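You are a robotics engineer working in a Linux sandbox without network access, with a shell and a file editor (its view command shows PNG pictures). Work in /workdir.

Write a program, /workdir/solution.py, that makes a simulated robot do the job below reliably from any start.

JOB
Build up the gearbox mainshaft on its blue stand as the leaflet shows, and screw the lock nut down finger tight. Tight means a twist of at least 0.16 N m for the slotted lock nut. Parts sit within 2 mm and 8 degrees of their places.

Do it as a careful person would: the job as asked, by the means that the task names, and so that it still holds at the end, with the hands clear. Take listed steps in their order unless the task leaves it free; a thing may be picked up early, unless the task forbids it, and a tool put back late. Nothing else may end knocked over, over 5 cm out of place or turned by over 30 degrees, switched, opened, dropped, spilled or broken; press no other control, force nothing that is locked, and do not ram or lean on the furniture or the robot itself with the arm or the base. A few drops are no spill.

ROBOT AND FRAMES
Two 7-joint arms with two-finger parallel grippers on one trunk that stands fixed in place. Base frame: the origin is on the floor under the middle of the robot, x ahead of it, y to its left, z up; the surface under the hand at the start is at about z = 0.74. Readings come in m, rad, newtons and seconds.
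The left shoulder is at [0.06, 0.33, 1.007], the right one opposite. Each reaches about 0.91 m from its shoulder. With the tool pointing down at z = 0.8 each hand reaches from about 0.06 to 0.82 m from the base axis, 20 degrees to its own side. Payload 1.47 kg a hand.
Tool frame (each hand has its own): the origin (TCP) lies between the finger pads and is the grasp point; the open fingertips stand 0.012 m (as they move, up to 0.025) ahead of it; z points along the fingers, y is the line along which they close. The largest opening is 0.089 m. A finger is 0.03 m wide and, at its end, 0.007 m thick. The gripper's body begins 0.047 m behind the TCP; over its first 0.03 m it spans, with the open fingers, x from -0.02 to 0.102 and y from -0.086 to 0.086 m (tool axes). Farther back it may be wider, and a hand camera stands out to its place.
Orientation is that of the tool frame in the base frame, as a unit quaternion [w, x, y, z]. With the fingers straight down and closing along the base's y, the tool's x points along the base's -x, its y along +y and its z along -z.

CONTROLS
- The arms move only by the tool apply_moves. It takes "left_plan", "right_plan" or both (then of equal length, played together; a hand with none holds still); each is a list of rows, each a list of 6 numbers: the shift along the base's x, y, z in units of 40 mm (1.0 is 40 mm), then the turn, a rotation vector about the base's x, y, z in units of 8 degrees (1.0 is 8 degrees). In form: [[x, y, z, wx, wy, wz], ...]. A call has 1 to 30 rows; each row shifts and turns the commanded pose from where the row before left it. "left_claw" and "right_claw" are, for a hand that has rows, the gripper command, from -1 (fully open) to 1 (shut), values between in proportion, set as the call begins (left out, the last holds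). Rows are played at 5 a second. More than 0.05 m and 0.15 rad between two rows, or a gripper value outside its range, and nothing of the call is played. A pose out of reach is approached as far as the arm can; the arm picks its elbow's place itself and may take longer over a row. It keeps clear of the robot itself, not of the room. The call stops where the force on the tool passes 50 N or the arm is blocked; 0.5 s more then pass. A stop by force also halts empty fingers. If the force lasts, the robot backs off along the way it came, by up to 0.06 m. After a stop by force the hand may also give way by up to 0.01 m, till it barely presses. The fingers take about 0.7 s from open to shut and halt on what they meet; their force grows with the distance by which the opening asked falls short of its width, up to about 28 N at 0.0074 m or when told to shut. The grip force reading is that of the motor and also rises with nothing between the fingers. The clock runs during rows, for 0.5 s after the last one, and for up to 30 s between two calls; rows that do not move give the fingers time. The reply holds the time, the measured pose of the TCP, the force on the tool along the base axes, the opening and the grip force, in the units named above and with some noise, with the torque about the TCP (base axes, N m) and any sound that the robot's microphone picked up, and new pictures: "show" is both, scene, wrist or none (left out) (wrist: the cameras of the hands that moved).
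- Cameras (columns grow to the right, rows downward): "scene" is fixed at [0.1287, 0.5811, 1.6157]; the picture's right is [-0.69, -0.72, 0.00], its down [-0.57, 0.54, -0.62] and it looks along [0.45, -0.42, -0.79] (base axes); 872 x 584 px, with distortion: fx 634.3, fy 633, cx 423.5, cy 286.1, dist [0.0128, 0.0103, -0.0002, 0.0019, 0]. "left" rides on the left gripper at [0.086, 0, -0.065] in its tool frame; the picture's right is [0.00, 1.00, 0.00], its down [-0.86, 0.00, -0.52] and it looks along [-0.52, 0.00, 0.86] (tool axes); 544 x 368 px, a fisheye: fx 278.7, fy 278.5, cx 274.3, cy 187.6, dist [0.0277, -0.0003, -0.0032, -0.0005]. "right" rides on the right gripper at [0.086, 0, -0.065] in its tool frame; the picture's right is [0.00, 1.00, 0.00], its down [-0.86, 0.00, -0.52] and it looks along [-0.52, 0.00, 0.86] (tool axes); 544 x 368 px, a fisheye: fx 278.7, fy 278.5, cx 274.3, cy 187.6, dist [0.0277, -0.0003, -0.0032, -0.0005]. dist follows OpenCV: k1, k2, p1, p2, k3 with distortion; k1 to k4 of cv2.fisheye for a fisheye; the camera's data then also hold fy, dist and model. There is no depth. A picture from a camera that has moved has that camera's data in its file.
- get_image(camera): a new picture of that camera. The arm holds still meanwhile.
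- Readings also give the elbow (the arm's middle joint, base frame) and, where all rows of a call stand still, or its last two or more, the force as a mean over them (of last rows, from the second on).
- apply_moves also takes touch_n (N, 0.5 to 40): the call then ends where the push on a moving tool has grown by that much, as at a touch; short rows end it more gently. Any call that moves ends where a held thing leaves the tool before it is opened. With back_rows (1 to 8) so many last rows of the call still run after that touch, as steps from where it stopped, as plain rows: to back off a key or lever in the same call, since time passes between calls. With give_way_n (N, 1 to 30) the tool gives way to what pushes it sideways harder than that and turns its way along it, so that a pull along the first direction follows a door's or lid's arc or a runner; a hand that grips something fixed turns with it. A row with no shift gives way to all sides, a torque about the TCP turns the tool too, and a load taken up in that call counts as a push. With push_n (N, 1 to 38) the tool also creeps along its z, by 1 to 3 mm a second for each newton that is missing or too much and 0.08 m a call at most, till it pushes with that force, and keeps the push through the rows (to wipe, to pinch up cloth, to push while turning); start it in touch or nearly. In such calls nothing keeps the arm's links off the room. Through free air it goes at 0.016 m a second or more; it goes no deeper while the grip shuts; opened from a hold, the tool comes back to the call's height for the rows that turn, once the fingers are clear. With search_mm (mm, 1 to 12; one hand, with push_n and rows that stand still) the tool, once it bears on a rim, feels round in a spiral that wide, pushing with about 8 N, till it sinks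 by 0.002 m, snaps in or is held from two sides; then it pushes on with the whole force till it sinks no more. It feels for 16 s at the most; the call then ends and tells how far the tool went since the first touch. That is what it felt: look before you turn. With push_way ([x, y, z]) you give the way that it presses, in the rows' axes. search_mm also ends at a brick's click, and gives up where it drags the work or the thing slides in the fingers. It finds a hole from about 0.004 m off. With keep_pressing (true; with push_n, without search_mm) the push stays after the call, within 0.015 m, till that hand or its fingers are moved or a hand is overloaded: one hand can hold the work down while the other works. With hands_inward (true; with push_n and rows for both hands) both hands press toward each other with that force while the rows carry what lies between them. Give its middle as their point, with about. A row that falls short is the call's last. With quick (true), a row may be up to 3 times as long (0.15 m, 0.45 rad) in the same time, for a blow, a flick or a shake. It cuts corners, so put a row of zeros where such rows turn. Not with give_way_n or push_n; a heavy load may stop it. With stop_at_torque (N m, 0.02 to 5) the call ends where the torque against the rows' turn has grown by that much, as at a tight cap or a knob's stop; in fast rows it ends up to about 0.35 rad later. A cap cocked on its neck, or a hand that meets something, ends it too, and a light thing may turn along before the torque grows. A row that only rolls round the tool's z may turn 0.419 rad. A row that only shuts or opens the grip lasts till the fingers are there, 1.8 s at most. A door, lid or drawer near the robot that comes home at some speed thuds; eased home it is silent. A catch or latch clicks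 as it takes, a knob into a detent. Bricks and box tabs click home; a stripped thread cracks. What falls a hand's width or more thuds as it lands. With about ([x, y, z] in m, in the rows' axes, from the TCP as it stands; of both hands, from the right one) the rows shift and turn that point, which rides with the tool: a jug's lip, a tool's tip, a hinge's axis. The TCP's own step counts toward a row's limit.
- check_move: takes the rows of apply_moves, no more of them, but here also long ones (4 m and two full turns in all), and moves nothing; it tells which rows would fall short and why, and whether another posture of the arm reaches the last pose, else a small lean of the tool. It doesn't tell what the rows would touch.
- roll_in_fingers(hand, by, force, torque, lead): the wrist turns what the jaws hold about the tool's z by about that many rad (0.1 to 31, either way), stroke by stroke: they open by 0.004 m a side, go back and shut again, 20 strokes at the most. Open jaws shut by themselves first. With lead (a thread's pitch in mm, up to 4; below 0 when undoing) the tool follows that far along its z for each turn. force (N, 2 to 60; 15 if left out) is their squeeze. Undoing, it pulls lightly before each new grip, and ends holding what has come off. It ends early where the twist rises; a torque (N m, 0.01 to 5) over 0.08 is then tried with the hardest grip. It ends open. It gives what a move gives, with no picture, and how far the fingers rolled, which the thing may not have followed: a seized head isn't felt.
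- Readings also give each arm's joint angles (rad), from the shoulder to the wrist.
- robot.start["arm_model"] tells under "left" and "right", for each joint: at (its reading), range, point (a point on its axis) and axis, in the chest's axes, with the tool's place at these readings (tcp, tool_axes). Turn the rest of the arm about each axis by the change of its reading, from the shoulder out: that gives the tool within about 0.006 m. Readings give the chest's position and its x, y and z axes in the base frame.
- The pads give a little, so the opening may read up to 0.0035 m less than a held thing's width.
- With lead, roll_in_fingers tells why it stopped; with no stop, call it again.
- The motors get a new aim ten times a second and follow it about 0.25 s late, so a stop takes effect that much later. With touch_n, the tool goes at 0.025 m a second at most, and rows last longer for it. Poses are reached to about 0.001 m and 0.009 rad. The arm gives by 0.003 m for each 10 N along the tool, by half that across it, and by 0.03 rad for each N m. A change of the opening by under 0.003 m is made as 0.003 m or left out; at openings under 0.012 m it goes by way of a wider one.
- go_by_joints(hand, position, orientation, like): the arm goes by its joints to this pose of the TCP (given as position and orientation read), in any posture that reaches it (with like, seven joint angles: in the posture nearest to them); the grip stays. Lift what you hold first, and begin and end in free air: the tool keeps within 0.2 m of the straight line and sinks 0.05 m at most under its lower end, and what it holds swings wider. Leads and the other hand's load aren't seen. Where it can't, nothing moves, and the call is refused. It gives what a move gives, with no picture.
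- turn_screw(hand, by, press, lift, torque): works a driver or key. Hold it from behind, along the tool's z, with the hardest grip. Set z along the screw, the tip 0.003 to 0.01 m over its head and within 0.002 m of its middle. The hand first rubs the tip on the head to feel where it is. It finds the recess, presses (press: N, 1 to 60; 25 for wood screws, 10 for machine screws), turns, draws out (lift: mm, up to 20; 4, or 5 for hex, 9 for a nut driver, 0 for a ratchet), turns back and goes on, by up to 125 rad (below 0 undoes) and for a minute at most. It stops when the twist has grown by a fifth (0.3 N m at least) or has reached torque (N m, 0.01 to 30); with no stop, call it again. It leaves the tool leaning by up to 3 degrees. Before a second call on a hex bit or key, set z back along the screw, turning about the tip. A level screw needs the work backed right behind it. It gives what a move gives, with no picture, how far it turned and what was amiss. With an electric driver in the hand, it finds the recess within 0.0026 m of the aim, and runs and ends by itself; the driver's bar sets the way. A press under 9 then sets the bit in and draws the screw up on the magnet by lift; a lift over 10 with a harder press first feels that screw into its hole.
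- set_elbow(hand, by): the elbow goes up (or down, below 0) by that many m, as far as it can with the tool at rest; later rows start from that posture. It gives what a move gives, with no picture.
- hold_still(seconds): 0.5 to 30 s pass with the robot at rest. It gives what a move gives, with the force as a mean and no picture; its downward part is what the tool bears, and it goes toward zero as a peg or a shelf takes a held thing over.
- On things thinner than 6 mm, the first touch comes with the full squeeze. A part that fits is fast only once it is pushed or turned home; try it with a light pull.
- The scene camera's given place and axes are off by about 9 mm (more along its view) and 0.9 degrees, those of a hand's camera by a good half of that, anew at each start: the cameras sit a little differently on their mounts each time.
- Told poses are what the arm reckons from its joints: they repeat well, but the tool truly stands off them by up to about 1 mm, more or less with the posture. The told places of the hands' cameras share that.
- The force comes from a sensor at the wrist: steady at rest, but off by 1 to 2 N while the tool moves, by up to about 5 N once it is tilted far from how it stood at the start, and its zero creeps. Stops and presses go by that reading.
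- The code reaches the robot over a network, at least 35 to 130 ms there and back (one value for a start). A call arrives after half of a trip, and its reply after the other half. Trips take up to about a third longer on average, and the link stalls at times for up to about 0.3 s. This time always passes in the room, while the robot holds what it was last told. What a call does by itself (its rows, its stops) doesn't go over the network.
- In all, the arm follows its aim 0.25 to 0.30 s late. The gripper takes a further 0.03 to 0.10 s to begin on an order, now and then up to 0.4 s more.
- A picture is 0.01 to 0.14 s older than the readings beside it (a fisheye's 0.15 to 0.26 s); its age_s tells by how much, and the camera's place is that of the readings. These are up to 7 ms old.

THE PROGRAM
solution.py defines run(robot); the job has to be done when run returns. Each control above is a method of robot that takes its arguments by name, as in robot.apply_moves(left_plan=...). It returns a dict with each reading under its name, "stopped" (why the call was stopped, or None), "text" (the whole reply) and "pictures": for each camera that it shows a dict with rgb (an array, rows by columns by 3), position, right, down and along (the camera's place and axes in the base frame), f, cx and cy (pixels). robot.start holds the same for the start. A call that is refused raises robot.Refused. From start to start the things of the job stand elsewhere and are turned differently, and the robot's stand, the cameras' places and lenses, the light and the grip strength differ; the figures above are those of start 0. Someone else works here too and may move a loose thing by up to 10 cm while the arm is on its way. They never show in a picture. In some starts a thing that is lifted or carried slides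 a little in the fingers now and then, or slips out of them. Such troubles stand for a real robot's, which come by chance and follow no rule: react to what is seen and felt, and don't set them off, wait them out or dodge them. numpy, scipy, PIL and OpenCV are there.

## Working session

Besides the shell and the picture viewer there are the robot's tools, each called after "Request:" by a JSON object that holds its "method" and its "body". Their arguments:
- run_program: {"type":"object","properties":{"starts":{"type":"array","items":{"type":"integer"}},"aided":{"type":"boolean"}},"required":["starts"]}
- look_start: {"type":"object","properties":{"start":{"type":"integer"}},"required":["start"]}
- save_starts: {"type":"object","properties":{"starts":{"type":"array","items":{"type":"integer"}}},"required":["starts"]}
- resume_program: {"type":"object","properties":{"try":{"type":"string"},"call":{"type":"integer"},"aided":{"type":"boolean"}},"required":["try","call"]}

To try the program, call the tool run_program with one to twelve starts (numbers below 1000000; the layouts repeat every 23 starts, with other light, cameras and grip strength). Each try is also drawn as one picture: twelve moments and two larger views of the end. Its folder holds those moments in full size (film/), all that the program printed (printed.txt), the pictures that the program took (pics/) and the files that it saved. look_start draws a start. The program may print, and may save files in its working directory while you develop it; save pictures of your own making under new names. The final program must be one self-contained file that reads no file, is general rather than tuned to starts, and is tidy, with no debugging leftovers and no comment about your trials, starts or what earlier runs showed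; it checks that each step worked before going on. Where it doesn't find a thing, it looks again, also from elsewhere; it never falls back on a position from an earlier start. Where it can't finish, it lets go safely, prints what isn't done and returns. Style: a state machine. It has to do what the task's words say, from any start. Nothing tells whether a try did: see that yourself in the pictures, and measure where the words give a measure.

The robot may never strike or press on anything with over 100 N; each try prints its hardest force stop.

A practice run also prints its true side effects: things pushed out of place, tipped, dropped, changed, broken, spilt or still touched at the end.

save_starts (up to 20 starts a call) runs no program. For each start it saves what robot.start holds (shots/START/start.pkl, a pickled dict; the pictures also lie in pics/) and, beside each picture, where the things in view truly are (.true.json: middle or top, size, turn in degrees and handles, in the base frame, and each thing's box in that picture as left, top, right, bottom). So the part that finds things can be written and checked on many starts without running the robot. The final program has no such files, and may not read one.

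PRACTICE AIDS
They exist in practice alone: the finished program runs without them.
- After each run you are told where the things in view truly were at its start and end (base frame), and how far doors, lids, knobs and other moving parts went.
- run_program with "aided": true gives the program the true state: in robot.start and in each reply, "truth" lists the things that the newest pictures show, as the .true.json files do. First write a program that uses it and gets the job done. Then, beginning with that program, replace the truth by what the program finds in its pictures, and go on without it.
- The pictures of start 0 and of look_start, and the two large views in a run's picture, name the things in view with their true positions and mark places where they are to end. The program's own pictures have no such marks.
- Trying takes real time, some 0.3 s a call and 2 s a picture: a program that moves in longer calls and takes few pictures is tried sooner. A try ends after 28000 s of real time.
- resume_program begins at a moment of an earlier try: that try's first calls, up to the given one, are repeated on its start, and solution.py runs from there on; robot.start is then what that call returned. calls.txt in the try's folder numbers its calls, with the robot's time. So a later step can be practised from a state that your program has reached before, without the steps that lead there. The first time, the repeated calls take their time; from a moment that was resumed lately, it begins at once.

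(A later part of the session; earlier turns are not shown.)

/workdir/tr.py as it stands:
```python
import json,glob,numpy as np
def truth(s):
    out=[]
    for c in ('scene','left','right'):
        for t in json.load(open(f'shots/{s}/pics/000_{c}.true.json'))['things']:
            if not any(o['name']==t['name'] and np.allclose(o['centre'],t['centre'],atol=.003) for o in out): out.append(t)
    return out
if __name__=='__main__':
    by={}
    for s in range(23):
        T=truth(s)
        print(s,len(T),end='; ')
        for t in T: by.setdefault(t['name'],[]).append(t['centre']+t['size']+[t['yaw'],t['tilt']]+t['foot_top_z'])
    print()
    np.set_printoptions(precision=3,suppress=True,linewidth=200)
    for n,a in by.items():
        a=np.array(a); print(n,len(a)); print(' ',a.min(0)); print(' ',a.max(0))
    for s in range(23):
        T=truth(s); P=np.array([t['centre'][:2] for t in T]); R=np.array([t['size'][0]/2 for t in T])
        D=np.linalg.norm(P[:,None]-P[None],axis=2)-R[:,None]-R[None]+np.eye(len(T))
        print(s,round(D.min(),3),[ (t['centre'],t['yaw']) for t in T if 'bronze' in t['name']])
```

```bash
cd /workdir; python3 - <<'E'
import json
for s in range(23):
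    for c in ('scene','left','right'):
        for t in json.load(open(f'shots/{s}/pics/000_{c}.true.json'))['things']:
            if 'size' not in t or len(t)!=7: print(s,c,t)
E
sed -i "s/if not any(o\['name'\]/if 'size' in t and not any(o['name']/" tr.py; python3 tr.py
```

```text
0 right {'name': 'ball bearing', 'centre': [0.734, 0.143, 0.746], 'size': [0.04, 0.04, 0.012], 'yaw': -108.0, 'tilt': 0, 'foot_top_z': [0.74, 0.752]}
1 scene {'name': 'splined hub', 'centre': [0.526, 0.162, 0.748], 'size': [0.05, 0.05, 0.016], 'yaw': -155.0, 'tilt': 0, 'foot_top_z': [0.74, 0.756]}
1 scene {'name': 'ball bearing', 'centre': [0.545, 0.074, 0.746], 'size': [0.04, 0.04, 0.012], 'yaw': -122.0, 'tilt': 0, 'foot_top_z': [0.74, 0.752]}
1 left {'name': 'small gear', 'centre': [0.859, 0.371, 0.749], 'size': [0.047, 0.047, 0.018], 'yaw': -23.0, 'tilt': 0, 'foot_top_z': [0.74, 0.758]}
1 right {'name': 'small needle bearing', 'centre': [0.752, 0.109, 0.752], 'size': [0.028, 0.028, 0.024], 'yaw': -143.0, 'tilt': 0, 'foot_top_z': [0.74, 0.764]}
2 left {'name': 'brass synchro ring', 'centre': [0.698, -0.115, 0.761], 'size': [0.052, 0.052, 0.006], 'yaw': -100.0, 'tilt': 0, 'foot_top_z': [0.758, 0.764]}
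2 left {'name': 'small gear', 'centre': [0.771, 0.469, 0.757], 'size': [0.047, 0.047, 0.018], 'yaw': -38.0, 'tilt': 0, 'foot_top_z': [0.748, 0.766]}
3 left {'name': 'bronze thrust washer', 'centre': [0.66, -0.068, 0.759], 'size': [0.048, 0.048, 0.003], 'yaw': -90.0, 'tilt': 0, 'foot_top_z': [0.758, 0.761]}
3 left {'name': 'large gear', 'centre': [0.768, 0.474, 0.759], 'size': [0.065, 0.065, 0.026], 'yaw': 97.0, 'tilt': 10, 'foot_top_z': [0.738, 0.779]}
3 left {'name': 'brass synchro ring', 'centre': [0.743, -0.068, 0.761], 'size': [0.052, 0.052, 0.006], 'yaw': -90.0, 'tilt': 0, 'foot_top_z': [0.758, 0.764]}
4 scene {'name': 'splined hub', 'centre': [0.471, 0.376, 0.753], 'size': [0.05, 0.05, 0.016], 'yaw': -88.0, 'tilt': 13, 'foot_top_z': [0.74, 0.767]}
4 scene {'name': 'small gear', 'centre': [0.526, 0.457, 0.749], 'size': [0.047, 0.047, 0.018], 'yaw': 134.0, 'tilt': 0, 'foot_top_z': [0.74, 0.758]}
4 left {'name': 'slotted lock nut', 'centre': [0.764, 0.462, 0.746], 'size': [0.032, 0.032, 0.012], 'yaw': -18.0, 'tilt': 0, 'foot_top_z': [0.74, 0.752]}
5 scene {'name': 'medium gear', 'centre': [0.61, 0.437, 0.752], 'size': [0.059, 0.059, 0.024], 'yaw': 169.0, 'tilt': 0, 'foot_top_z': [0.74, 0.764]}
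5 scene {'name': 'yellow hose', 'centre': [0.558, -0.443, 0.743], 'corners': [[0.499, -0.424, 0.742], [0.499, -0.462, 0.742], [0.635, -0.469, 0.747], [0.635, -0.417, 0.747]], 'top_z': 0.747}
5 left {'name': 'yellow hose', 'centre': [0.558, -0.443, 0.743], 'corners': [[0.499, -0.424, 0.742], [0.499, -0.462, 0.742], [0.635, -0.469, 0.747], [0.635, -0.417, 0.747]], 'top_z': 0.747, 'box': [37, 153, 68, 206]}
5 right {'name': 'small needle bearing', 'centre': [0.727, 0.032, 0.752], 'size': [0.028, 0.028, 0.024], 'yaw': 159.0, 'tilt': 0, 'foot_top_z': [0.74, 0.764]}
5 right {'name': 'yellow hose', 'centre': [0.558, -0.443, 0.743], 'corners': [[0.499, -0.424, 0.742], [0.499, -0.462, 0.742], [0.635, -0.469, 0.747], [0.635, -0.417, 0.747]], 'top_z': 0.747, 'box': [152, 150, 191, 218]}
6 right {'name': 'black spacer', 'centre': [0.746, 0.132, 0.747], 'size': [0.034, 0.034, 0.015], 'yaw': -103.0, 'tilt': 0, 'foot_top_z': [0.74, 0.755]}
7 scene {'name': 'small needle bearing', 'centre': [0.553, 0.122, 0.752], 'size': [0.028, 0.028, 0.024], 'yaw': -164.0, 'tilt': 0, 'foot_top_z': [0.74, 0.764]}
7 scene {'name': 'small gear', 'centre': [0.536, 0.2, 0.749], 'size': [0.047, 0.047, 0.018], 'yaw': -29.0, 'tilt': 0, 'foot_top_z': [0.74, 0.758]}
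7 scene {'name': 'ball bearing', 'centre': [0.442, 0.154, 0.746], 'size': [0.04, 0.04, 0.012], 'yaw': -7.0, 'tilt': 0, 'foot_top_z': [0.74, 0.752]}
9 scene {'name': 'black spacer', 'centre': [0.384, 0.044, 0.747], 'size': [0.034, 0.034, 0.015], 'yaw': -152.0, 'tilt': 0, 'foot_top_z': [0.74, 0.755]}
9 left {'name': 'large gear', 'centre': [0.765, 0.412, 0.761], 'size': [0.065, 0.065, 0.026], 'yaw': 40.0, 'tilt': 0, 'foot_top_z': [0.748, 0.774]}
10 left {'name': 'large gear', 'centre': [0.846, 0.46, 0.753], 'size': [0.065, 0.065, 0.026], 'yaw': 85.0, 'tilt': 0, 'foot_top_z': [0.74, 0.766]}
10 left {'name': 'black spacer', 'centre': [0.808, -0.164, 0.747], 'size': [0.034, 0.034, 0.015], 'yaw': 159.0, 'tilt': 0, 'foot_top_z': [0.74, 0.755]}
11 scene {'name': 'medium gear', 'centre': [0.52, 0.291, 0.76], 'size': [0.059, 0.059, 0.024], 'yaw': -122.0, 'tilt': 0, 'foot_top_z': [0.748, 0.772]}
11 scene {'name': 'slotted lock nut', 'centre': [0.509, 0.148, 0.754], 'size': [0.032, 0.032, 0.012], 'yaw': -170.0, 'tilt': 0, 'foot_top_z': [0.748, 0.76]}
13 left {'name': 'grooved sleeve', 'centre': [0.851, 0.492, 0.75], 'size': [0.06, 0.059, 0.021], 'yaw': 169.0, 'tilt': 0, 'foot_top_z': [0.74, 0.761]}
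15 scene {'name': 'grooved sleeve', 'centre': [0.624, 0.225, 0.758], 'size': [0.06, 0.059, 0.021], 'yaw': 38.0, 'tilt': 0, 'foot_top_z': [0.748, 0.769]}
15 scene {'name': 'black spacer', 'centre': [0.587, 0.136, 0.753], 'size': [0.034, 0.034, 0.015], 'yaw': -157.0, 'tilt': 21, 'foot_top_z': [0.738, 0.768]}
15 scene {'name': 'slotted lock nut', 'centre': [0.53, 0.045, 0.746], 'size': [0.032, 0.032, 0.012], 'yaw': -88.0, 'tilt': 0, 'foot_top_z': [0.74, 0.752]}
15 right {'name': 'ball bearing', 'centre': [0.755, 0.115, 0.746], 'size': [0.04, 0.04, 0.012], 'yaw': -3.0, 'tilt': 0, 'foot_top_z': [0.74, 0.752]}
18 scene {'name': 'splined hub', 'centre': [0.565, 0.628, 0.748], 'size': [0.05, 0.05, 0.016], 'yaw': 162.0, 'tilt': 0, 'foot_top_z': [0.74, 0.756]}
18 scene {'name': 'slotted lock nut', 'centre': [0.555, 0.532, 0.752], 'size': [0.032, 0.032, 0.012], 'yaw': 120.0, 'tilt': 26, 'foot_top_z': [0.737, 0.767]}
19 scene {'name': 'splined hub', 'centre': [0.392, 0.304, 0.748], 'size': [0.05, 0.05, 0.016], 'yaw': 95.0, 'tilt': 0, 'foot_top_z': [0.74, 0.756]}
19 right {'name': 'small needle bearing', 'centre': [0.719, 0.167, 0.752], 'size': [0.028, 0.028, 0.024], 'yaw': 57.0, 'tilt': 0, 'foot_top_z': [0.74, 0.764]}
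20 right {'name': 'small needle bearing', 'centre': [0.768, 0.219, 0.752], 'size': [0.028, 0.028, 0.024], 'yaw': -124.0, 'tilt': 0, 'foot_top_z': [0.74, 0.764]}
22 left {'name': 'brass synchro ring', 'centre': [0.736, -0.122, 0.761], 'size': [0.052, 0.052, 0.006], 'yaw': -96.0, 'tilt': 0, 'foot_top_z': [0.758, 0.764]}
0 14; 1 14; 2 14; 3 14; 4 15; 5 14; 6 14; 7 14; 8 14; 9 14; 10 14; 11 14; 12 14; 13 14; 14 14; 15 14; 16 14; 17 14; 18 14; 19 14; 20 14; 21 14; 22 14; 
bronze thrust washer 23
  [   0.53    -0.208    0.759    0.048    0.048    0.003 -101.       0.       0.758    0.761]
  [  0.685   0.032   0.759   0.048   0.048   0.003 -72.      0.      0.758   0.761]
large needle bearing 23
  [   0.334   -0.276    0.753    0.032    0.032    0.026 -172.       0.       0.737    0.766]
  [  0.84    0.31    0.761   0.032   0.032   0.026 173.     90.      0.748   0.778]
large gear 23
  [   0.42     0.056    0.753    0.065    0.065    0.026 -180.       0.       0.738    0.766]
  [  0.846   0.606   0.761   0.065   0.065   0.026 157.     10.      0.748   0.779]
brass synchro ring 46
  [   0.613   -0.213    0.761    0.052    0.052    0.006 -101.       0.       0.758    0.764]
  [  0.768   0.122   0.761   0.052   0.052   0.006 -72.      0.      0.758   0.764]
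splined hub 23
  [   0.392    0.062    0.748    0.05     0.05     0.016 -176.       0.       0.738    0.756]
  [  0.766   0.628   0.756   0.05    0.05    0.016 164.     16.      0.748   0.77 ]
grooved sleeve 23
  [   0.466    0.058    0.75     0.06     0.059    0.021 -178.       0.       0.738    0.761]
  [  0.851   0.585   0.759   0.06    0.059   0.021 169.     13.      0.748   0.774]
small needle bearing 23
  [   0.374   -0.272    0.752    0.028    0.028    0.024 -171.       0.       0.737    0.764]
  [  0.77    0.255   0.76    0.028   0.028   0.024 170.     90.      0.748   0.774]
medium gear 23
  [   0.367    0.122    0.752    0.059    0.059    0.024 -122.       0.       0.734    0.764]
  [  0.822   0.548   0.76    0.059   0.059   0.024 172.     18.      0.748   0.781]
black spacer 23
  [   0.343   -0.164    0.747    0.034    0.034    0.015 -157.       0.       0.738    0.755]
  [  0.808   0.261   0.755   0.034   0.034   0.015 159.     21.      0.748   0.768]
small gear 23
  [   0.354    0.04     0.749    0.047    0.047    0.018 -171.       0.       0.737    0.758]
  [  0.859   0.603   0.757   0.047   0.047   0.018 159.     18.      0.748   0.774]
ball bearing 23
  [   0.403   -0.272    0.746    0.04     0.04     0.012 -142.       0.       0.739    0.752]
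  [  0.773   0.278   0.754   0.04    0.04    0.012 174.     20.      0.748   0.766]
steel washer 23
  [   0.395   -0.2      0.759    0.032    0.032    0.002 -101.       0.       0.758    0.76 ]
  [  0.55    0.032   0.759   0.032   0.032   0.002 -72.      0.      0.758   0.76 ]
slotted lock nut 23
  [   0.437    0.045    0.746    0.032    0.032    0.012 -170.       0.       0.737    0.752]
  [  0.764   0.542   0.754   0.032   0.032   0.012 143.     26.      0.748   0.767]
parts board 1
  [  0.507  -0.079   0.751   0.19    0.3     0.023 -93.      0.      0.74    0.763]
  [  0.507  -0.079   0.751   0.19    0.3     0.023 -93.      0.      0.74    0.763]
0 0.03 [([0.569, -0.072, 0.759], -88.0)]
1 0.033 [([0.609, -0.153, 0.759], -99.0)]
2 0.023 [([0.617, -0.1, 0.759], -100.0)]
3 0.022 [([0.66, -0.068, 0.759], -90.0)]
4 -0.068 [([0.53, -0.125, 0.759], -93.0)]
5 0.033 [([0.66, -0.168, 0.759], -90.0)]
6 0.033 [([0.612, -0.171, 0.759], -92.0)]
7 0.032 [([0.676, -0.086, 0.759], -88.0)]
8 0.033 [([0.66, 0.032, 0.759], -90.0)]
9 0.033 [([0.66, -0.118, 0.759], -90.0)]
10 0.033 [([0.61, -0.115, 0.759], -98.0)]
11 0.011 [([0.673, -0.165, 0.759], -90.0)]
12 0.033 [([0.665, -0.023, 0.759], -88.0)]
13 0.033 [([0.564, -0.047, 0.759], -101.0)]
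14 0.033 [([0.66, -0.118, 0.759], -90.0)]
15 0.033 [([0.652, -0.161, 0.759], -90.0)]
16 0.032 [([0.657, -0.089, 0.759], -72.0)]
17 0.033 [([0.66, -0.068, 0.759], -90.0)]
18 0.032 [([0.67, -0.004, 0.759], -89.0)]
19 0.033 [([0.685, -0.026, 0.759], -89.0)]
20 0.027 [([0.673, 0.023, 0.759], -85.0)]
21 0.033 [([0.664, -0.208, 0.759], -94.0)]
22 0.033 [([0.653, -0.113, 0.759], -96.0)]
```

```bash
cd /workdir; python3 - <<'E'
from tr import truth
import numpy as np
for s in range(23):
    T=truth(s)
    print(s,[(t['name'],t['centre'],t['tilt']) for t in T if t['tilt']>0])
print()
for s in range(23):
    for t in truth(s):
        c=t['centre']; dl=np.hypot(c[0]-.06,c[1]-.33); dr=np.hypot(c[0]-.06,c[1]+.33)
        if min(dl,dr)>.70: print(s,t['name'],c,round(dl,3),round(dr,3))
E
```

```text
0 []
1 [('large needle bearing', [0.582, 0.005, 0.757], 20), ('slotted lock nut', [0.624, 0.193, 0.751], 21)]
2 [('grooved sleeve', [0.472, 0.344, 0.756], 11), ('black spacer', [0.616, -0.164, 0.752], 17)]
3 [('large gear', [0.768, 0.474, 0.759], 10), ('small gear', [0.472, 0.268, 0.756], 18)]
4 [('splined hub', [0.471, 0.376, 0.753], 13)]
5 [('grooved sleeve', [0.746, 0.158, 0.755], 10)]
6 [('small gear', [0.627, 0.17, 0.755], 17)]
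7 [('large needle bearing', [0.63, -0.154, 0.757], 17), ('large gear', [0.706, 0.538, 0.758], 9), ('grooved sleeve', [0.645, 0.247, 0.757], 13)]
8 []
9 []
10 [('medium gear', [0.576, 0.166, 0.757], 16)]
11 [('large needle bearing', [0.564, 0.061, 0.756], 90), ('small needle bearing', [0.535, -0.013, 0.756], 22)]
12 [('large needle bearing', [0.609, -0.087, 0.758], 21), ('splined hub', [0.65, 0.31, 0.753], 12), ('medium gear', [0.497, 0.545, 0.753], 3)]
13 [('small needle bearing', [0.713, 0.255, 0.754], 90), ('medium gear', [0.536, 0.309, 0.756], 13), ('black spacer', [0.385, -0.067, 0.752], 19), ('slotted lock nut', [0.561, 0.542, 0.75], 16)]
14 [('medium gear', [0.681, 0.442, 0.757], 15)]
15 [('black spacer', [0.587, 0.136, 0.753], 21), ('small gear', [0.477, 0.373, 0.755], 15)]
16 [('large gear', [0.801, 0.486, 0.758], 10), ('slotted lock nut', [0.524, 0.263, 0.751], 20)]
17 [('ball bearing', [0.653, 0.078, 0.752], 20)]
18 [('grooved sleeve', [0.654, 0.303, 0.759], 2), ('black spacer', [0.711, -0.065, 0.752], 18), ('slotted lock nut', [0.555, 0.532, 0.752], 26)]
19 []
20 [('splined hub', [0.669, 0.406, 0.754], 16), ('medium gear', [0.489, 0.395, 0.757], 18)]
21 [('grooved sleeve', [0.705, 0.06, 0.756], 12)]
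22 []

0 medium gear [0.822, 0.471, 0.752] 0.775 1.106
1 small needle bearing [0.752, 0.109, 0.752] 0.726 0.82
1 black spacer [0.711, 0.048, 0.747] 0.709 0.753
1 small gear [0.859, 0.371, 0.749] 0.8 1.063
2 brass synchro ring [0.714, -0.026, 0.761] 0.745 0.721
2 small gear [0.771, 0.469, 0.757] 0.724 1.07
3 large gear [0.768, 0.474, 0.759] 0.722 1.071
3 brass synchro ring [0.743, 0.022, 0.761] 0.749 0.768
3 brass synchro ring [0.743, -0.068, 0.761] 0.791 0.732
4 grooved sleeve [0.766, 0.121, 0.75] 0.736 0.838
4 slotted lock nut [0.764, 0.462, 0.746] 0.716 1.06
5 brass synchro ring [0.743, -0.078, 0.761] 0.796 0.728
5 grooved sleeve [0.746, 0.158, 0.755] 0.707 0.842
5 brass synchro ring [0.743, -0.168, 0.761] 0.845 0.702
5 small needle bearing [0.727, 0.032, 0.752] 0.731 0.759
6 black spacer [0.746, 0.132, 0.747] 0.714 0.827
6 ball bearing [0.755, 0.049, 0.746] 0.75 0.792
7 brass synchro ring [0.755, 0.007, 0.761] 0.766 0.772
7 brass synchro ring [0.759, -0.083, 0.761] 0.812 0.741
8 brass synchro ring [0.743, 0.122, 0.761] 0.714 0.819
8 brass synchro ring [0.743, 0.032, 0.761] 0.745 0.773
8 black spacer [0.787, -0.049, 0.747] 0.82 0.779
8 small gear [0.769, 0.259, 0.749] 0.713 0.922
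9 large gear [0.765, 0.412, 0.761] 0.71 1.024
9 brass synchro ring [0.743, -0.028, 0.761] 0.771 0.747
9 brass synchro ring [0.743, -0.118, 0.761] 0.817 0.715
9 small needle bearing [0.77, 0.088, 0.752] 0.75 0.824
10 large gear [0.846, 0.46, 0.753] 0.797 1.114
10 brass synchro ring [0.704, -0.037, 0.761] 0.741 0.708
10 black spacer [0.808, -0.164, 0.747] 0.896 0.766
10 ball bearing [0.773, 0.126, 0.746] 0.742 0.846
11 large gear [0.747, 0.056, 0.753] 0.74 0.788
11 brass synchro ring [0.756, -0.075, 0.761] 0.805 0.741
11 brass synchro ring [0.756, -0.165, 0.761] 0.854 0.715
12 large gear [0.762, 0.446, 0.761] 0.712 1.046
12 brass synchro ring [0.744, 0.07, 0.761] 0.732 0.792
12 grooved sleeve [0.724, 0.585, 0.75] 0.711 1.131
12 brass synchro ring [0.748, -0.02, 0.761] 0.772 0.755
13 grooved sleeve [0.851, 0.492, 0.75] 0.807 1.141
13 small gear [0.711, 0.603, 0.749] 0.706 1.138
14 large gear [0.762, 0.099, 0.753] 0.739 0.823
14 brass synchro ring [0.743, -0.028, 0.761] 0.771 0.747
14 splined hub [0.766, 0.35, 0.756] 0.706 0.98
14 brass synchro ring [0.743, -0.118, 0.761] 0.817 0.715
15 brass synchro ring [0.736, -0.071, 0.761] 0.786 0.724
15 ball bearing [0.755, 0.115, 0.746] 0.727 0.825
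16 large needle bearing [0.84, -0.119, 0.753] 0.9 0.808
16 large gear [0.801, 0.486, 0.758] 0.757 1.102
16 brass synchro ring [0.707, 0.023, 0.761] 0.716 0.737
16 grooved sleeve [0.76, 0.147, 0.75] 0.724 0.847
16 brass synchro ring [0.735, -0.063, 0.761] 0.781 0.726
17 brass synchro ring [0.743, 0.022, 0.761] 0.749 0.768
17 brass synchro ring [0.743, -0.068, 0.761] 0.791 0.732
17 medium gear [0.756, 0.168, 0.752] 0.715 0.856
18 brass synchro ring [0.751, 0.088, 0.761] 0.732 0.808
18 brass synchro ring [0.753, -0.002, 0.761] 0.768 0.767
18 small needle bearing [0.766, 0.203, 0.752] 0.717 0.885
18 black spacer [0.711, -0.065, 0.752] 0.761 0.703
19 brass synchro ring [0.767, 0.065, 0.761] 0.755 0.81
19 brass synchro ring [0.768, -0.025, 0.761] 0.792 0.771
20 brass synchro ring [0.749, 0.12, 0.761] 0.72 0.823
20 grooved sleeve [0.749, 0.455, 0.758] 0.7 1.044
20 brass synchro ring [0.756, 0.03, 0.761] 0.758 0.784
20 small needle bearing [0.768, 0.219, 0.752] 0.717 0.896
21 brass synchro ring [0.752, -0.124, 0.761] 0.828 0.722
22 brass synchro ring [0.746, -0.033, 0.761] 0.776 0.748
22 brass synchro ring [0.736, -0.122, 0.761] 0.813 0.707
22 small needle bearing [0.739, 0.09, 0.752] 0.72 0.798
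```

View /workdir/v/lay1.jpg

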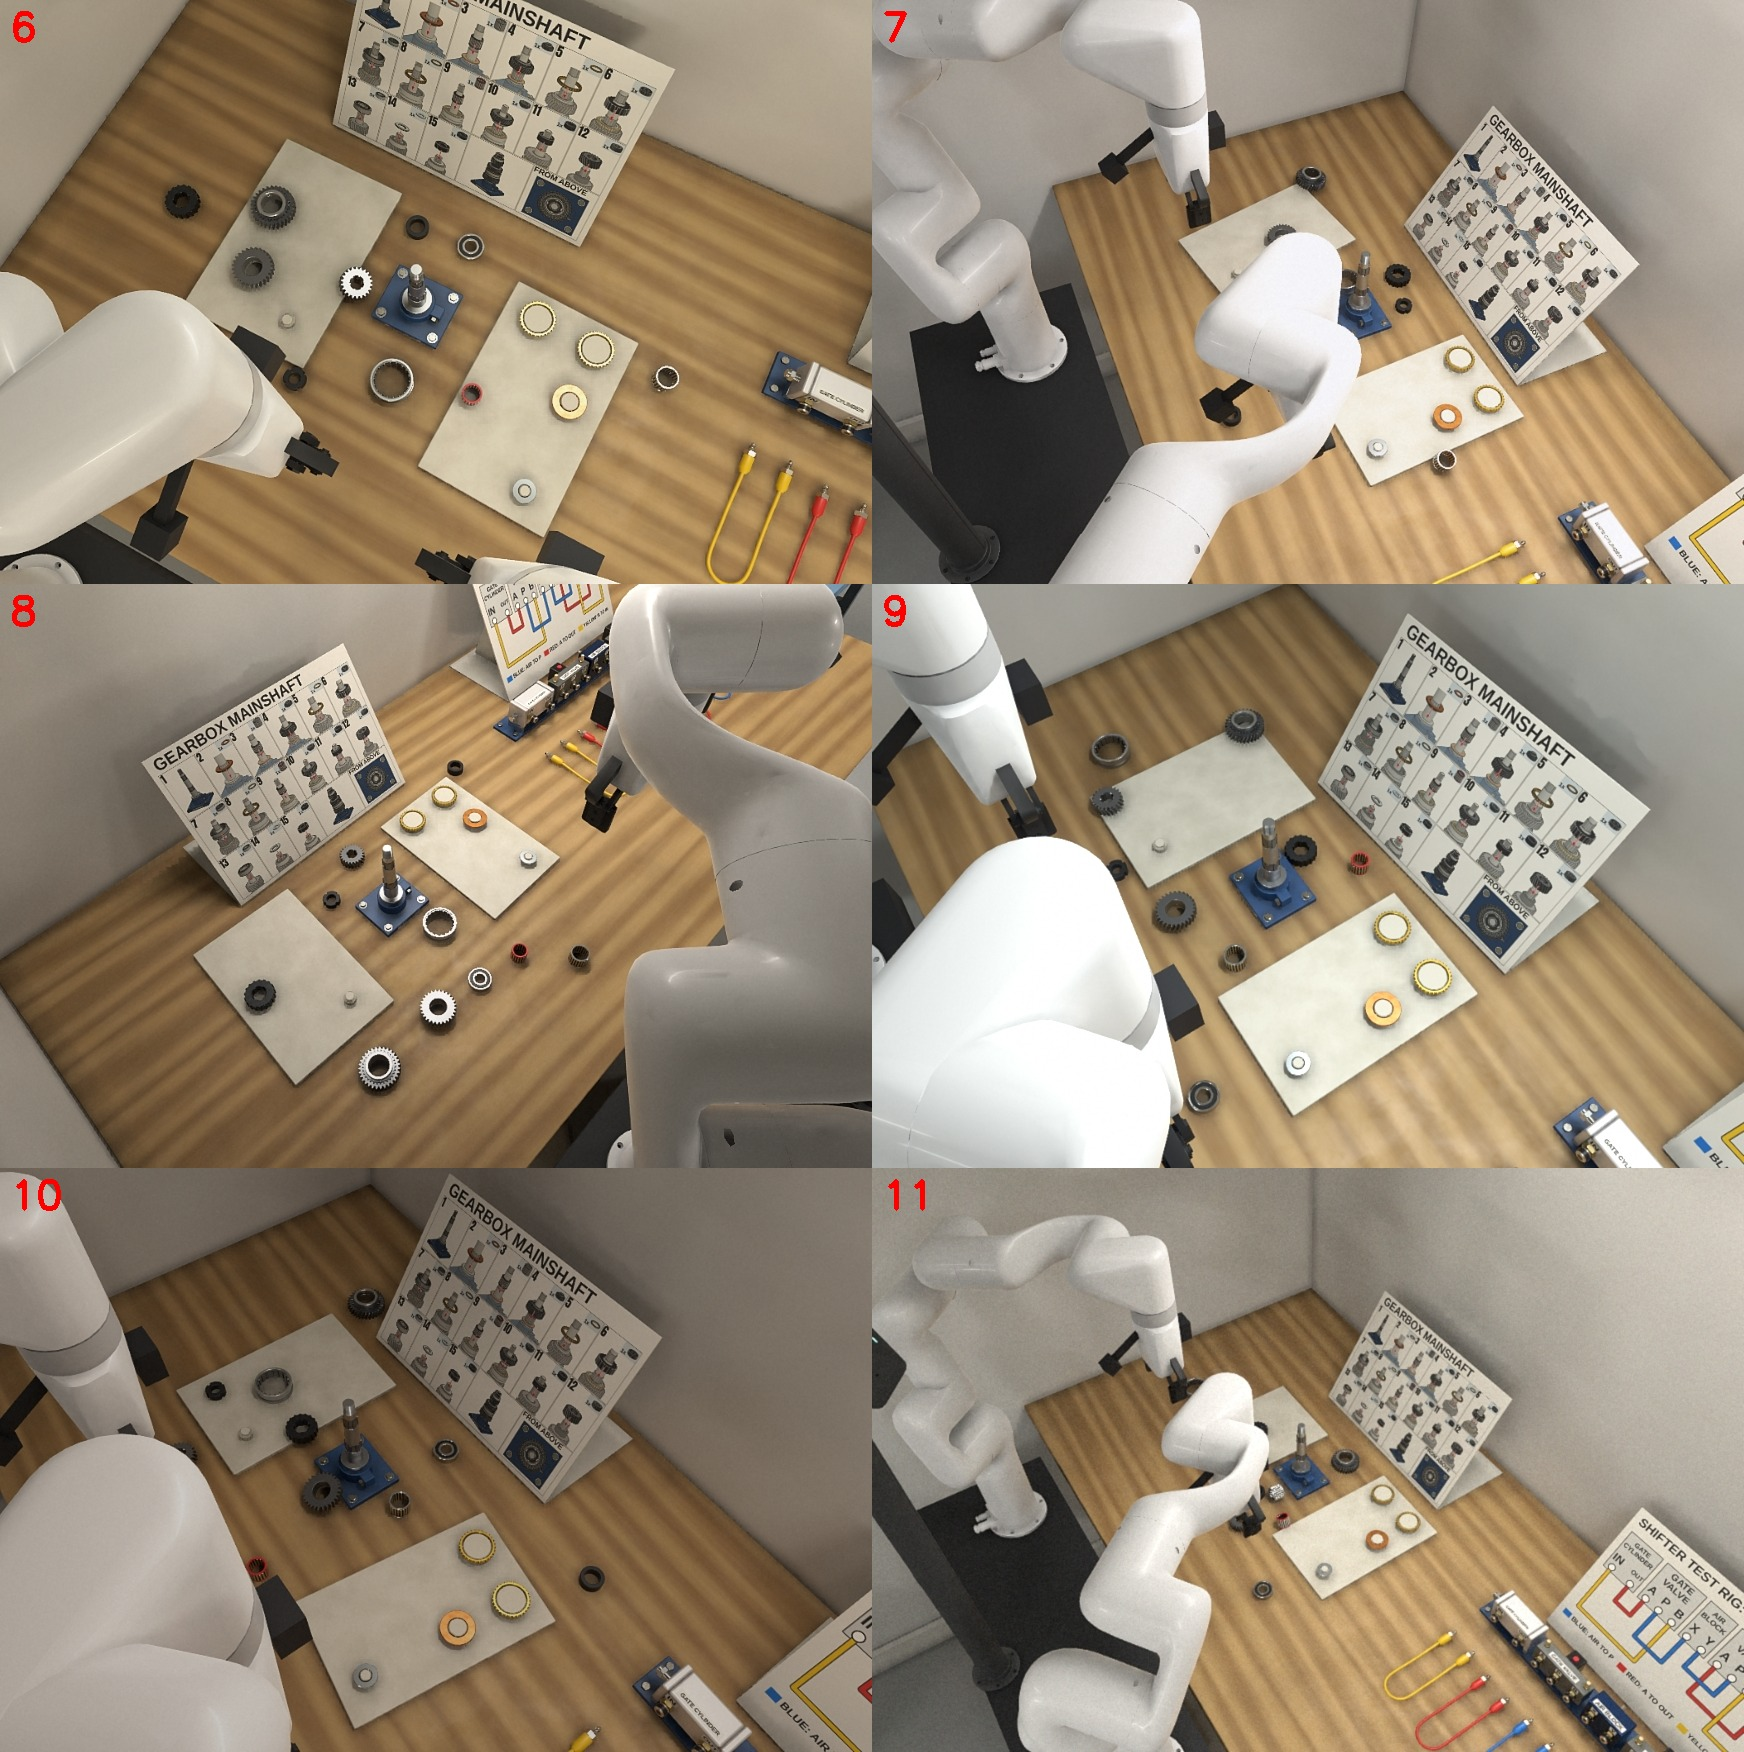

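```bash
cd /workdir; cat > lib0.py <<'E'
import numpy as np, cv2, pickle, time
from scipy.spatial.transform import Rotation as Rot
DOWN=np.diag([-1.,1.,-1.])
def rz(d): return Rot.from_euler('z',d,degrees=True).as_matrix()
def ry(d): return Rot.from_euler('y',d,degrees=True).as_matrix()
def rx(d): return Rot.from_euler('x',d,degrees=True).as_matrix()
def ori(yaw,tilt=0): return rz(yaw)@ry(-tilt)@DOWN
CAM=np.array([.086,0,-.065]); ALONG=np.array([-.5166,0,.8563])
class Arm:
    def __init__(s,robot,h):
        s.r=robot; s.h=h; s.last=robot.start; s.sync()
    def pose(s):
        q=s.last[s.h+'_orientation']
        return np.array(s.last[s.h+'_position']),Rot.from_quat([*q[1:],q[0]]).as_matrix()
    def sync(s): s.p,s.R=s.pose()
    def rows(s,p,R,step=.04,turn=.13):
        d=np.array(p)-s.p; w=Rot.from_matrix(R@s.R.T).as_rotvec()
        n=int(max(1,np.ceil(np.linalg.norm(d)/step),np.ceil(np.linalg.norm(w)/turn)))
        return [list(d/n/.04)+list(np.degrees(w)/n/8)]*n
    def go(s,p=None,R=None,step=.04,turn=.13,claw=None,still=0,**k):
        p=s.p if p is None else np.array(p,float); R=s.R if R is None else R
        rows=s.rows(p,R,step,turn)+[[0]*6]*still
        while rows:
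            a={s.h+'_plan':rows[:30]}; rows=rows[30:]
            if claw is not None: a[s.h+'_claw']=claw
            s.last=s.r.apply_moves(**a,**k)
            if s.last['stopped']: break
        s.p,s.R=p,R
        if s.last['stopped']: print('STOP',s.last['stopped']); s.sync()
        pp,RR=s.pose()
        print(s.h,'t',s.last['t'],np.round(p,4),'err',np.round((pp-p)*1e3,1),np.round(np.degrees(Rot.from_matrix(RR@R.T).as_rotvec()),2),'F',s.last[s.h+'_contact_force'],'w',s.last[s.h+'_width'],'q',s.last[s.h+'_joint angles'])
        return s.last
    def look(s,target,dist,yaw,tilt):
        R=ori(yaw,tilt); p=np.array(target)-R@ALONG*dist-R@CAM
        s.go(p,R,still=1)
        return s.r.get_image(camera=s.h)
E
cat > solution.py <<'E'
import sys,os
print(os.getcwd(),os.listdir('.'))
sys.path.insert(0,'/workdir')
from lib0 import *
def run(robot):
    L=Arm(robot,'left'); R=Arm(robot,'right')
    R.go([.3,-.35,1.1],ori(0))
    r=L.look([.64,.2,.8],.36,0,0); print(r['text'])
    L.look([.86,.2,.86],.36,0,20)
    for y in (.3,.2,.1):
        L.look([.88,y,.92],.2,0,35)
    L.go([.7,.1,1.05])
    L.go([.5,.2,1.05])
    L.look([.64,.2,.84],.24,0,35)
E
```

```text
(no output)
```

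Request:
{"method": "run_program", "body": {"starts": [0], "aided": true}}

```text
start 0: the program ran to its end; ended at 18 s after 15 calls; force stops 0; side effects: none; picture: runs/003_start0/film.png
truly, at the start (base frame, m): bronze thrust washer middle [0.569, -0.072, 0.759], turned -88.0 degrees; large needle bearing middle [0.499, -0.073, 0.761], turned 48.0 degrees; large gear middle [0.42, 0.412, 0.753], turned 16.0 degrees; brass synchro ring middle [0.649, 0.021, 0.761], turned -88.0 degrees; splined hub middle [0.68, 0.441, 0.756], turned 151.0 degrees; grooved sleeve middle [0.558, 0.226, 0.75], turned 153.0 degrees; brass synchro ring middle [0.652, -0.069, 0.761], turned -88.0 degrees; small needle bearing middle [0.474, 0.151, 0.752], turned 167.0 degrees; medium gear middle [0.822, 0.471, 0.752], turned 168.0 degrees; black spacer middle [0.565, 0.118, 0.747], turned 68.0 degrees; small gear middle [0.354, 0.231, 0.749], turned 14.0 degrees; ball bearing middle [0.734, 0.143, 0.746], turned -108.0 degrees; steel washer middle [0.434, -0.078, 0.759], turned -88.0 degrees; slotted lock nut middle [0.712, 0.26, 0.746], turned 101.0 degrees
truly, at the end (base frame, m): bronze thrust washer middle [0.569, -0.072, 0.759], turned -88.0 degrees; large needle bearing middle [0.499, -0.073, 0.761], turned 48.0 degrees; large gear middle [0.42, 0.412, 0.753], turned 16.0 degrees; brass synchro ring middle [0.649, 0.021, 0.761], turned -88.0 degrees; splined hub middle [0.68, 0.441, 0.756], turned 151.0 degrees; grooved sleeve middle [0.558, 0.226, 0.75], turned 153.0 degrees; brass synchro ring middle [0.652, -0.069, 0.761], turned -88.0 degrees; small needle bearing middle [0.474, 0.151, 0.752], turned 167.0 degrees; medium gear middle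 [0.822, 0.471, 0.752], turned 168.0 degrees; black spacer middle [0.565, 0.118, 0.747], turned 68.0 degrees; small gear middle [0.354, 0.231, 0.749], turned 14.0 degrees; ball bearing middle [0.734, 0.143, 0.746], turned -108.0 degrees; steel washer middle [0.434, -0.078, 0.759], turned -88.0 degrees; slotted lock nut middle [0.712, 0.26, 0.746], turned 101.0 degrees; parts board middle [0.635, 0.377, 0.751], turned -90.0 degrees; parts board middle [0.542, -0.028, 0.751], turned -88.0 degrees
/workdir/runs/003_start0 ['.link', 'solution.py', 'printed.txt', 'pics']
right t 2.5 [ 0.3  -0.35  1.1 ] err [0.4 0.7 0.5] [ 0.   -0.11  0.11] F [-0.2, 0.1, -0.2] w 0.0888 q [0.871, -0.986, -0.483, 2.276, -0.407, 1.777, -2.642]
left t 4.5 [0.54   0.2    1.0433] err [ 0.4  0.3 -0.1] [0.   0.11 0.11] F [0.0, 0.1, -0.3] w 0.0888 q [0.84, 0.075, -0.6, 1.749, 0.045, 1.333, -2.909]
taken
left t 6.2 [0.6829 0.2    1.0544] err [-0.1 -0.4 -0.1] [0.   0.08 0.  ] F [0.1, -0.6, 0.0] w 0.0888 q [0.754, 0.333, -0.63, 1.548, 0.159, 0.981, -3.021]
left t 8.1 [0.8049 0.3    0.9971] err [-0.1  0.   0.2] [ 0.07 -0.17  0.14] F [0.0, -0.8, 0.3] w 0.0888 q [0.045, 0.55, -0.002, 1.454, -0.054, 0.525, -3.058]
left t 9.7 [0.8049 0.2    0.9971] err [-0.1 -0.5 -0.2] [ 0.   -0.02  0.  ] F [0.2, -0.5, 0.1] w 0.0888 q [0.176, 0.6, 0.021, 1.37, -0.222, 0.579, -2.803]
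left t 11.3 [0.8049 0.1    0.9971] err [-0.3  0.  -0.4] [ 0.   -0.06  0.  ] F [0.1, -0.3, 0.0] w 0.0888 q [0.34, 0.717, -0.003, 1.171, -0.297, 0.691, -2.628]
left t 13.3 [0.7  0.1  1.05] err [ 0.3 -0.3 -1.2] [ 0.   -0.02  0.  ] F [0.1, -0.4, 0.2] w 0.0888 q [0.394, 0.305, -0.002, 1.646, -0.37, 0.649, -2.515]
left t 15.9 [0.5  0.2  1.05] err [ 0.7 -0.8 -0.7] [ 0.   -0.17  0.  ] F [0.1, -0.7, 0.5] w 0.0888 q [0.428, -0.449, -0.077, 2.463, -0.428, 0.583, -2.501]
left t 18.2 [0.5283 0.2    0.9333] err [-0.1  0.2  0.2] [ 0.   -0.17  0.  ] F [0.0, -0.8, 0.3] w 0.0888 q [0.262, -0.159, -0.024, 2.545, -0.73, 0.209, -2.231]
```

```bash
cd /workdir; ls -R runs/003_start0; cat runs/003_start0/calls.txt; cat > mont.py <<'E'
import sys,cv2,numpy as np
def mont(ims,cols,out,scale=1):
    ims=[cv2.resize(i,None,fx=scale,fy=scale,interpolation=cv2.INTER_CUBIC if scale>1 else cv2.INTER_AREA) if scale!=1 else i for i in ims]
    h=max(i.shape[0] for i in ims); w=max(i.shape[1] for i in ims)
    ims=[np.pad(i,((0,h-i.shape[0]),(0,w-i.shape[1]),(0,0))) for i in ims]
    while len(ims)%cols: ims.append(np.zeros_like(ims[0]))
    cv2.imwrite(out,np.vstack([np.hstack(ims[i:i+cols]) for i in range(0,len(ims),cols)]),[1,93])
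if __name__=='__main__':
    ims=[]
    for f in sys.argv[3:]:
        i=cv2.imread(f)
        if 'scene' not in f and 'film' not in f: i=np.ascontiguousarray(i[::-1,::-1])
        cv2.putText(i,f.split('/')[-1][:-4],(30,20),0,.5,(0,0,255),1); ims.append(i)
    mont(ims,int(sys.argv[1]),'v/m.jpg',float(sys.argv[2]))
E
python3 mont.py 2 1.7 $(ls runs/003_start0/pics/*left.png | tail -6)
```

```text
runs/003_start0:
calls.txt
film
film.png
pics
printed.txt
solution.py

runs/003_start0/film:
00_0s.png
01_0s.png
02_6s.png
03_6s.png
04_6s.png
05_11s.png
06_11s.png
07_18s.png
08_18s.png
09_18s.png
10_18s.png
11_18s.png

runs/003_start0/pics:
000_left.json
000_left.png
000_right.json
000_right.png
000_scene.json
000_scene.png
003_left.json
003_left.png
006_left.json
006_left.png
008_left.json
008_left.png
010_left.json
010_left.png
013_left.json
013_left.png
018_left.json
018_left.png
1 2.5 s apply_moves
2 4.5 s apply_moves
3 4.6 s get_image
4 6.2 s apply_moves
5 6.2 s get_image
6 8.1 s apply_moves
7 8.2 s get_image
8 9.7 s apply_moves
9 9.8 s get_image
10 11.3 s apply_moves
11 11.4 s get_image
12 13.3 s apply_moves
13 15.9 s apply_moves
14 18.2 s apply_moves
15 18.3 s get_image
```

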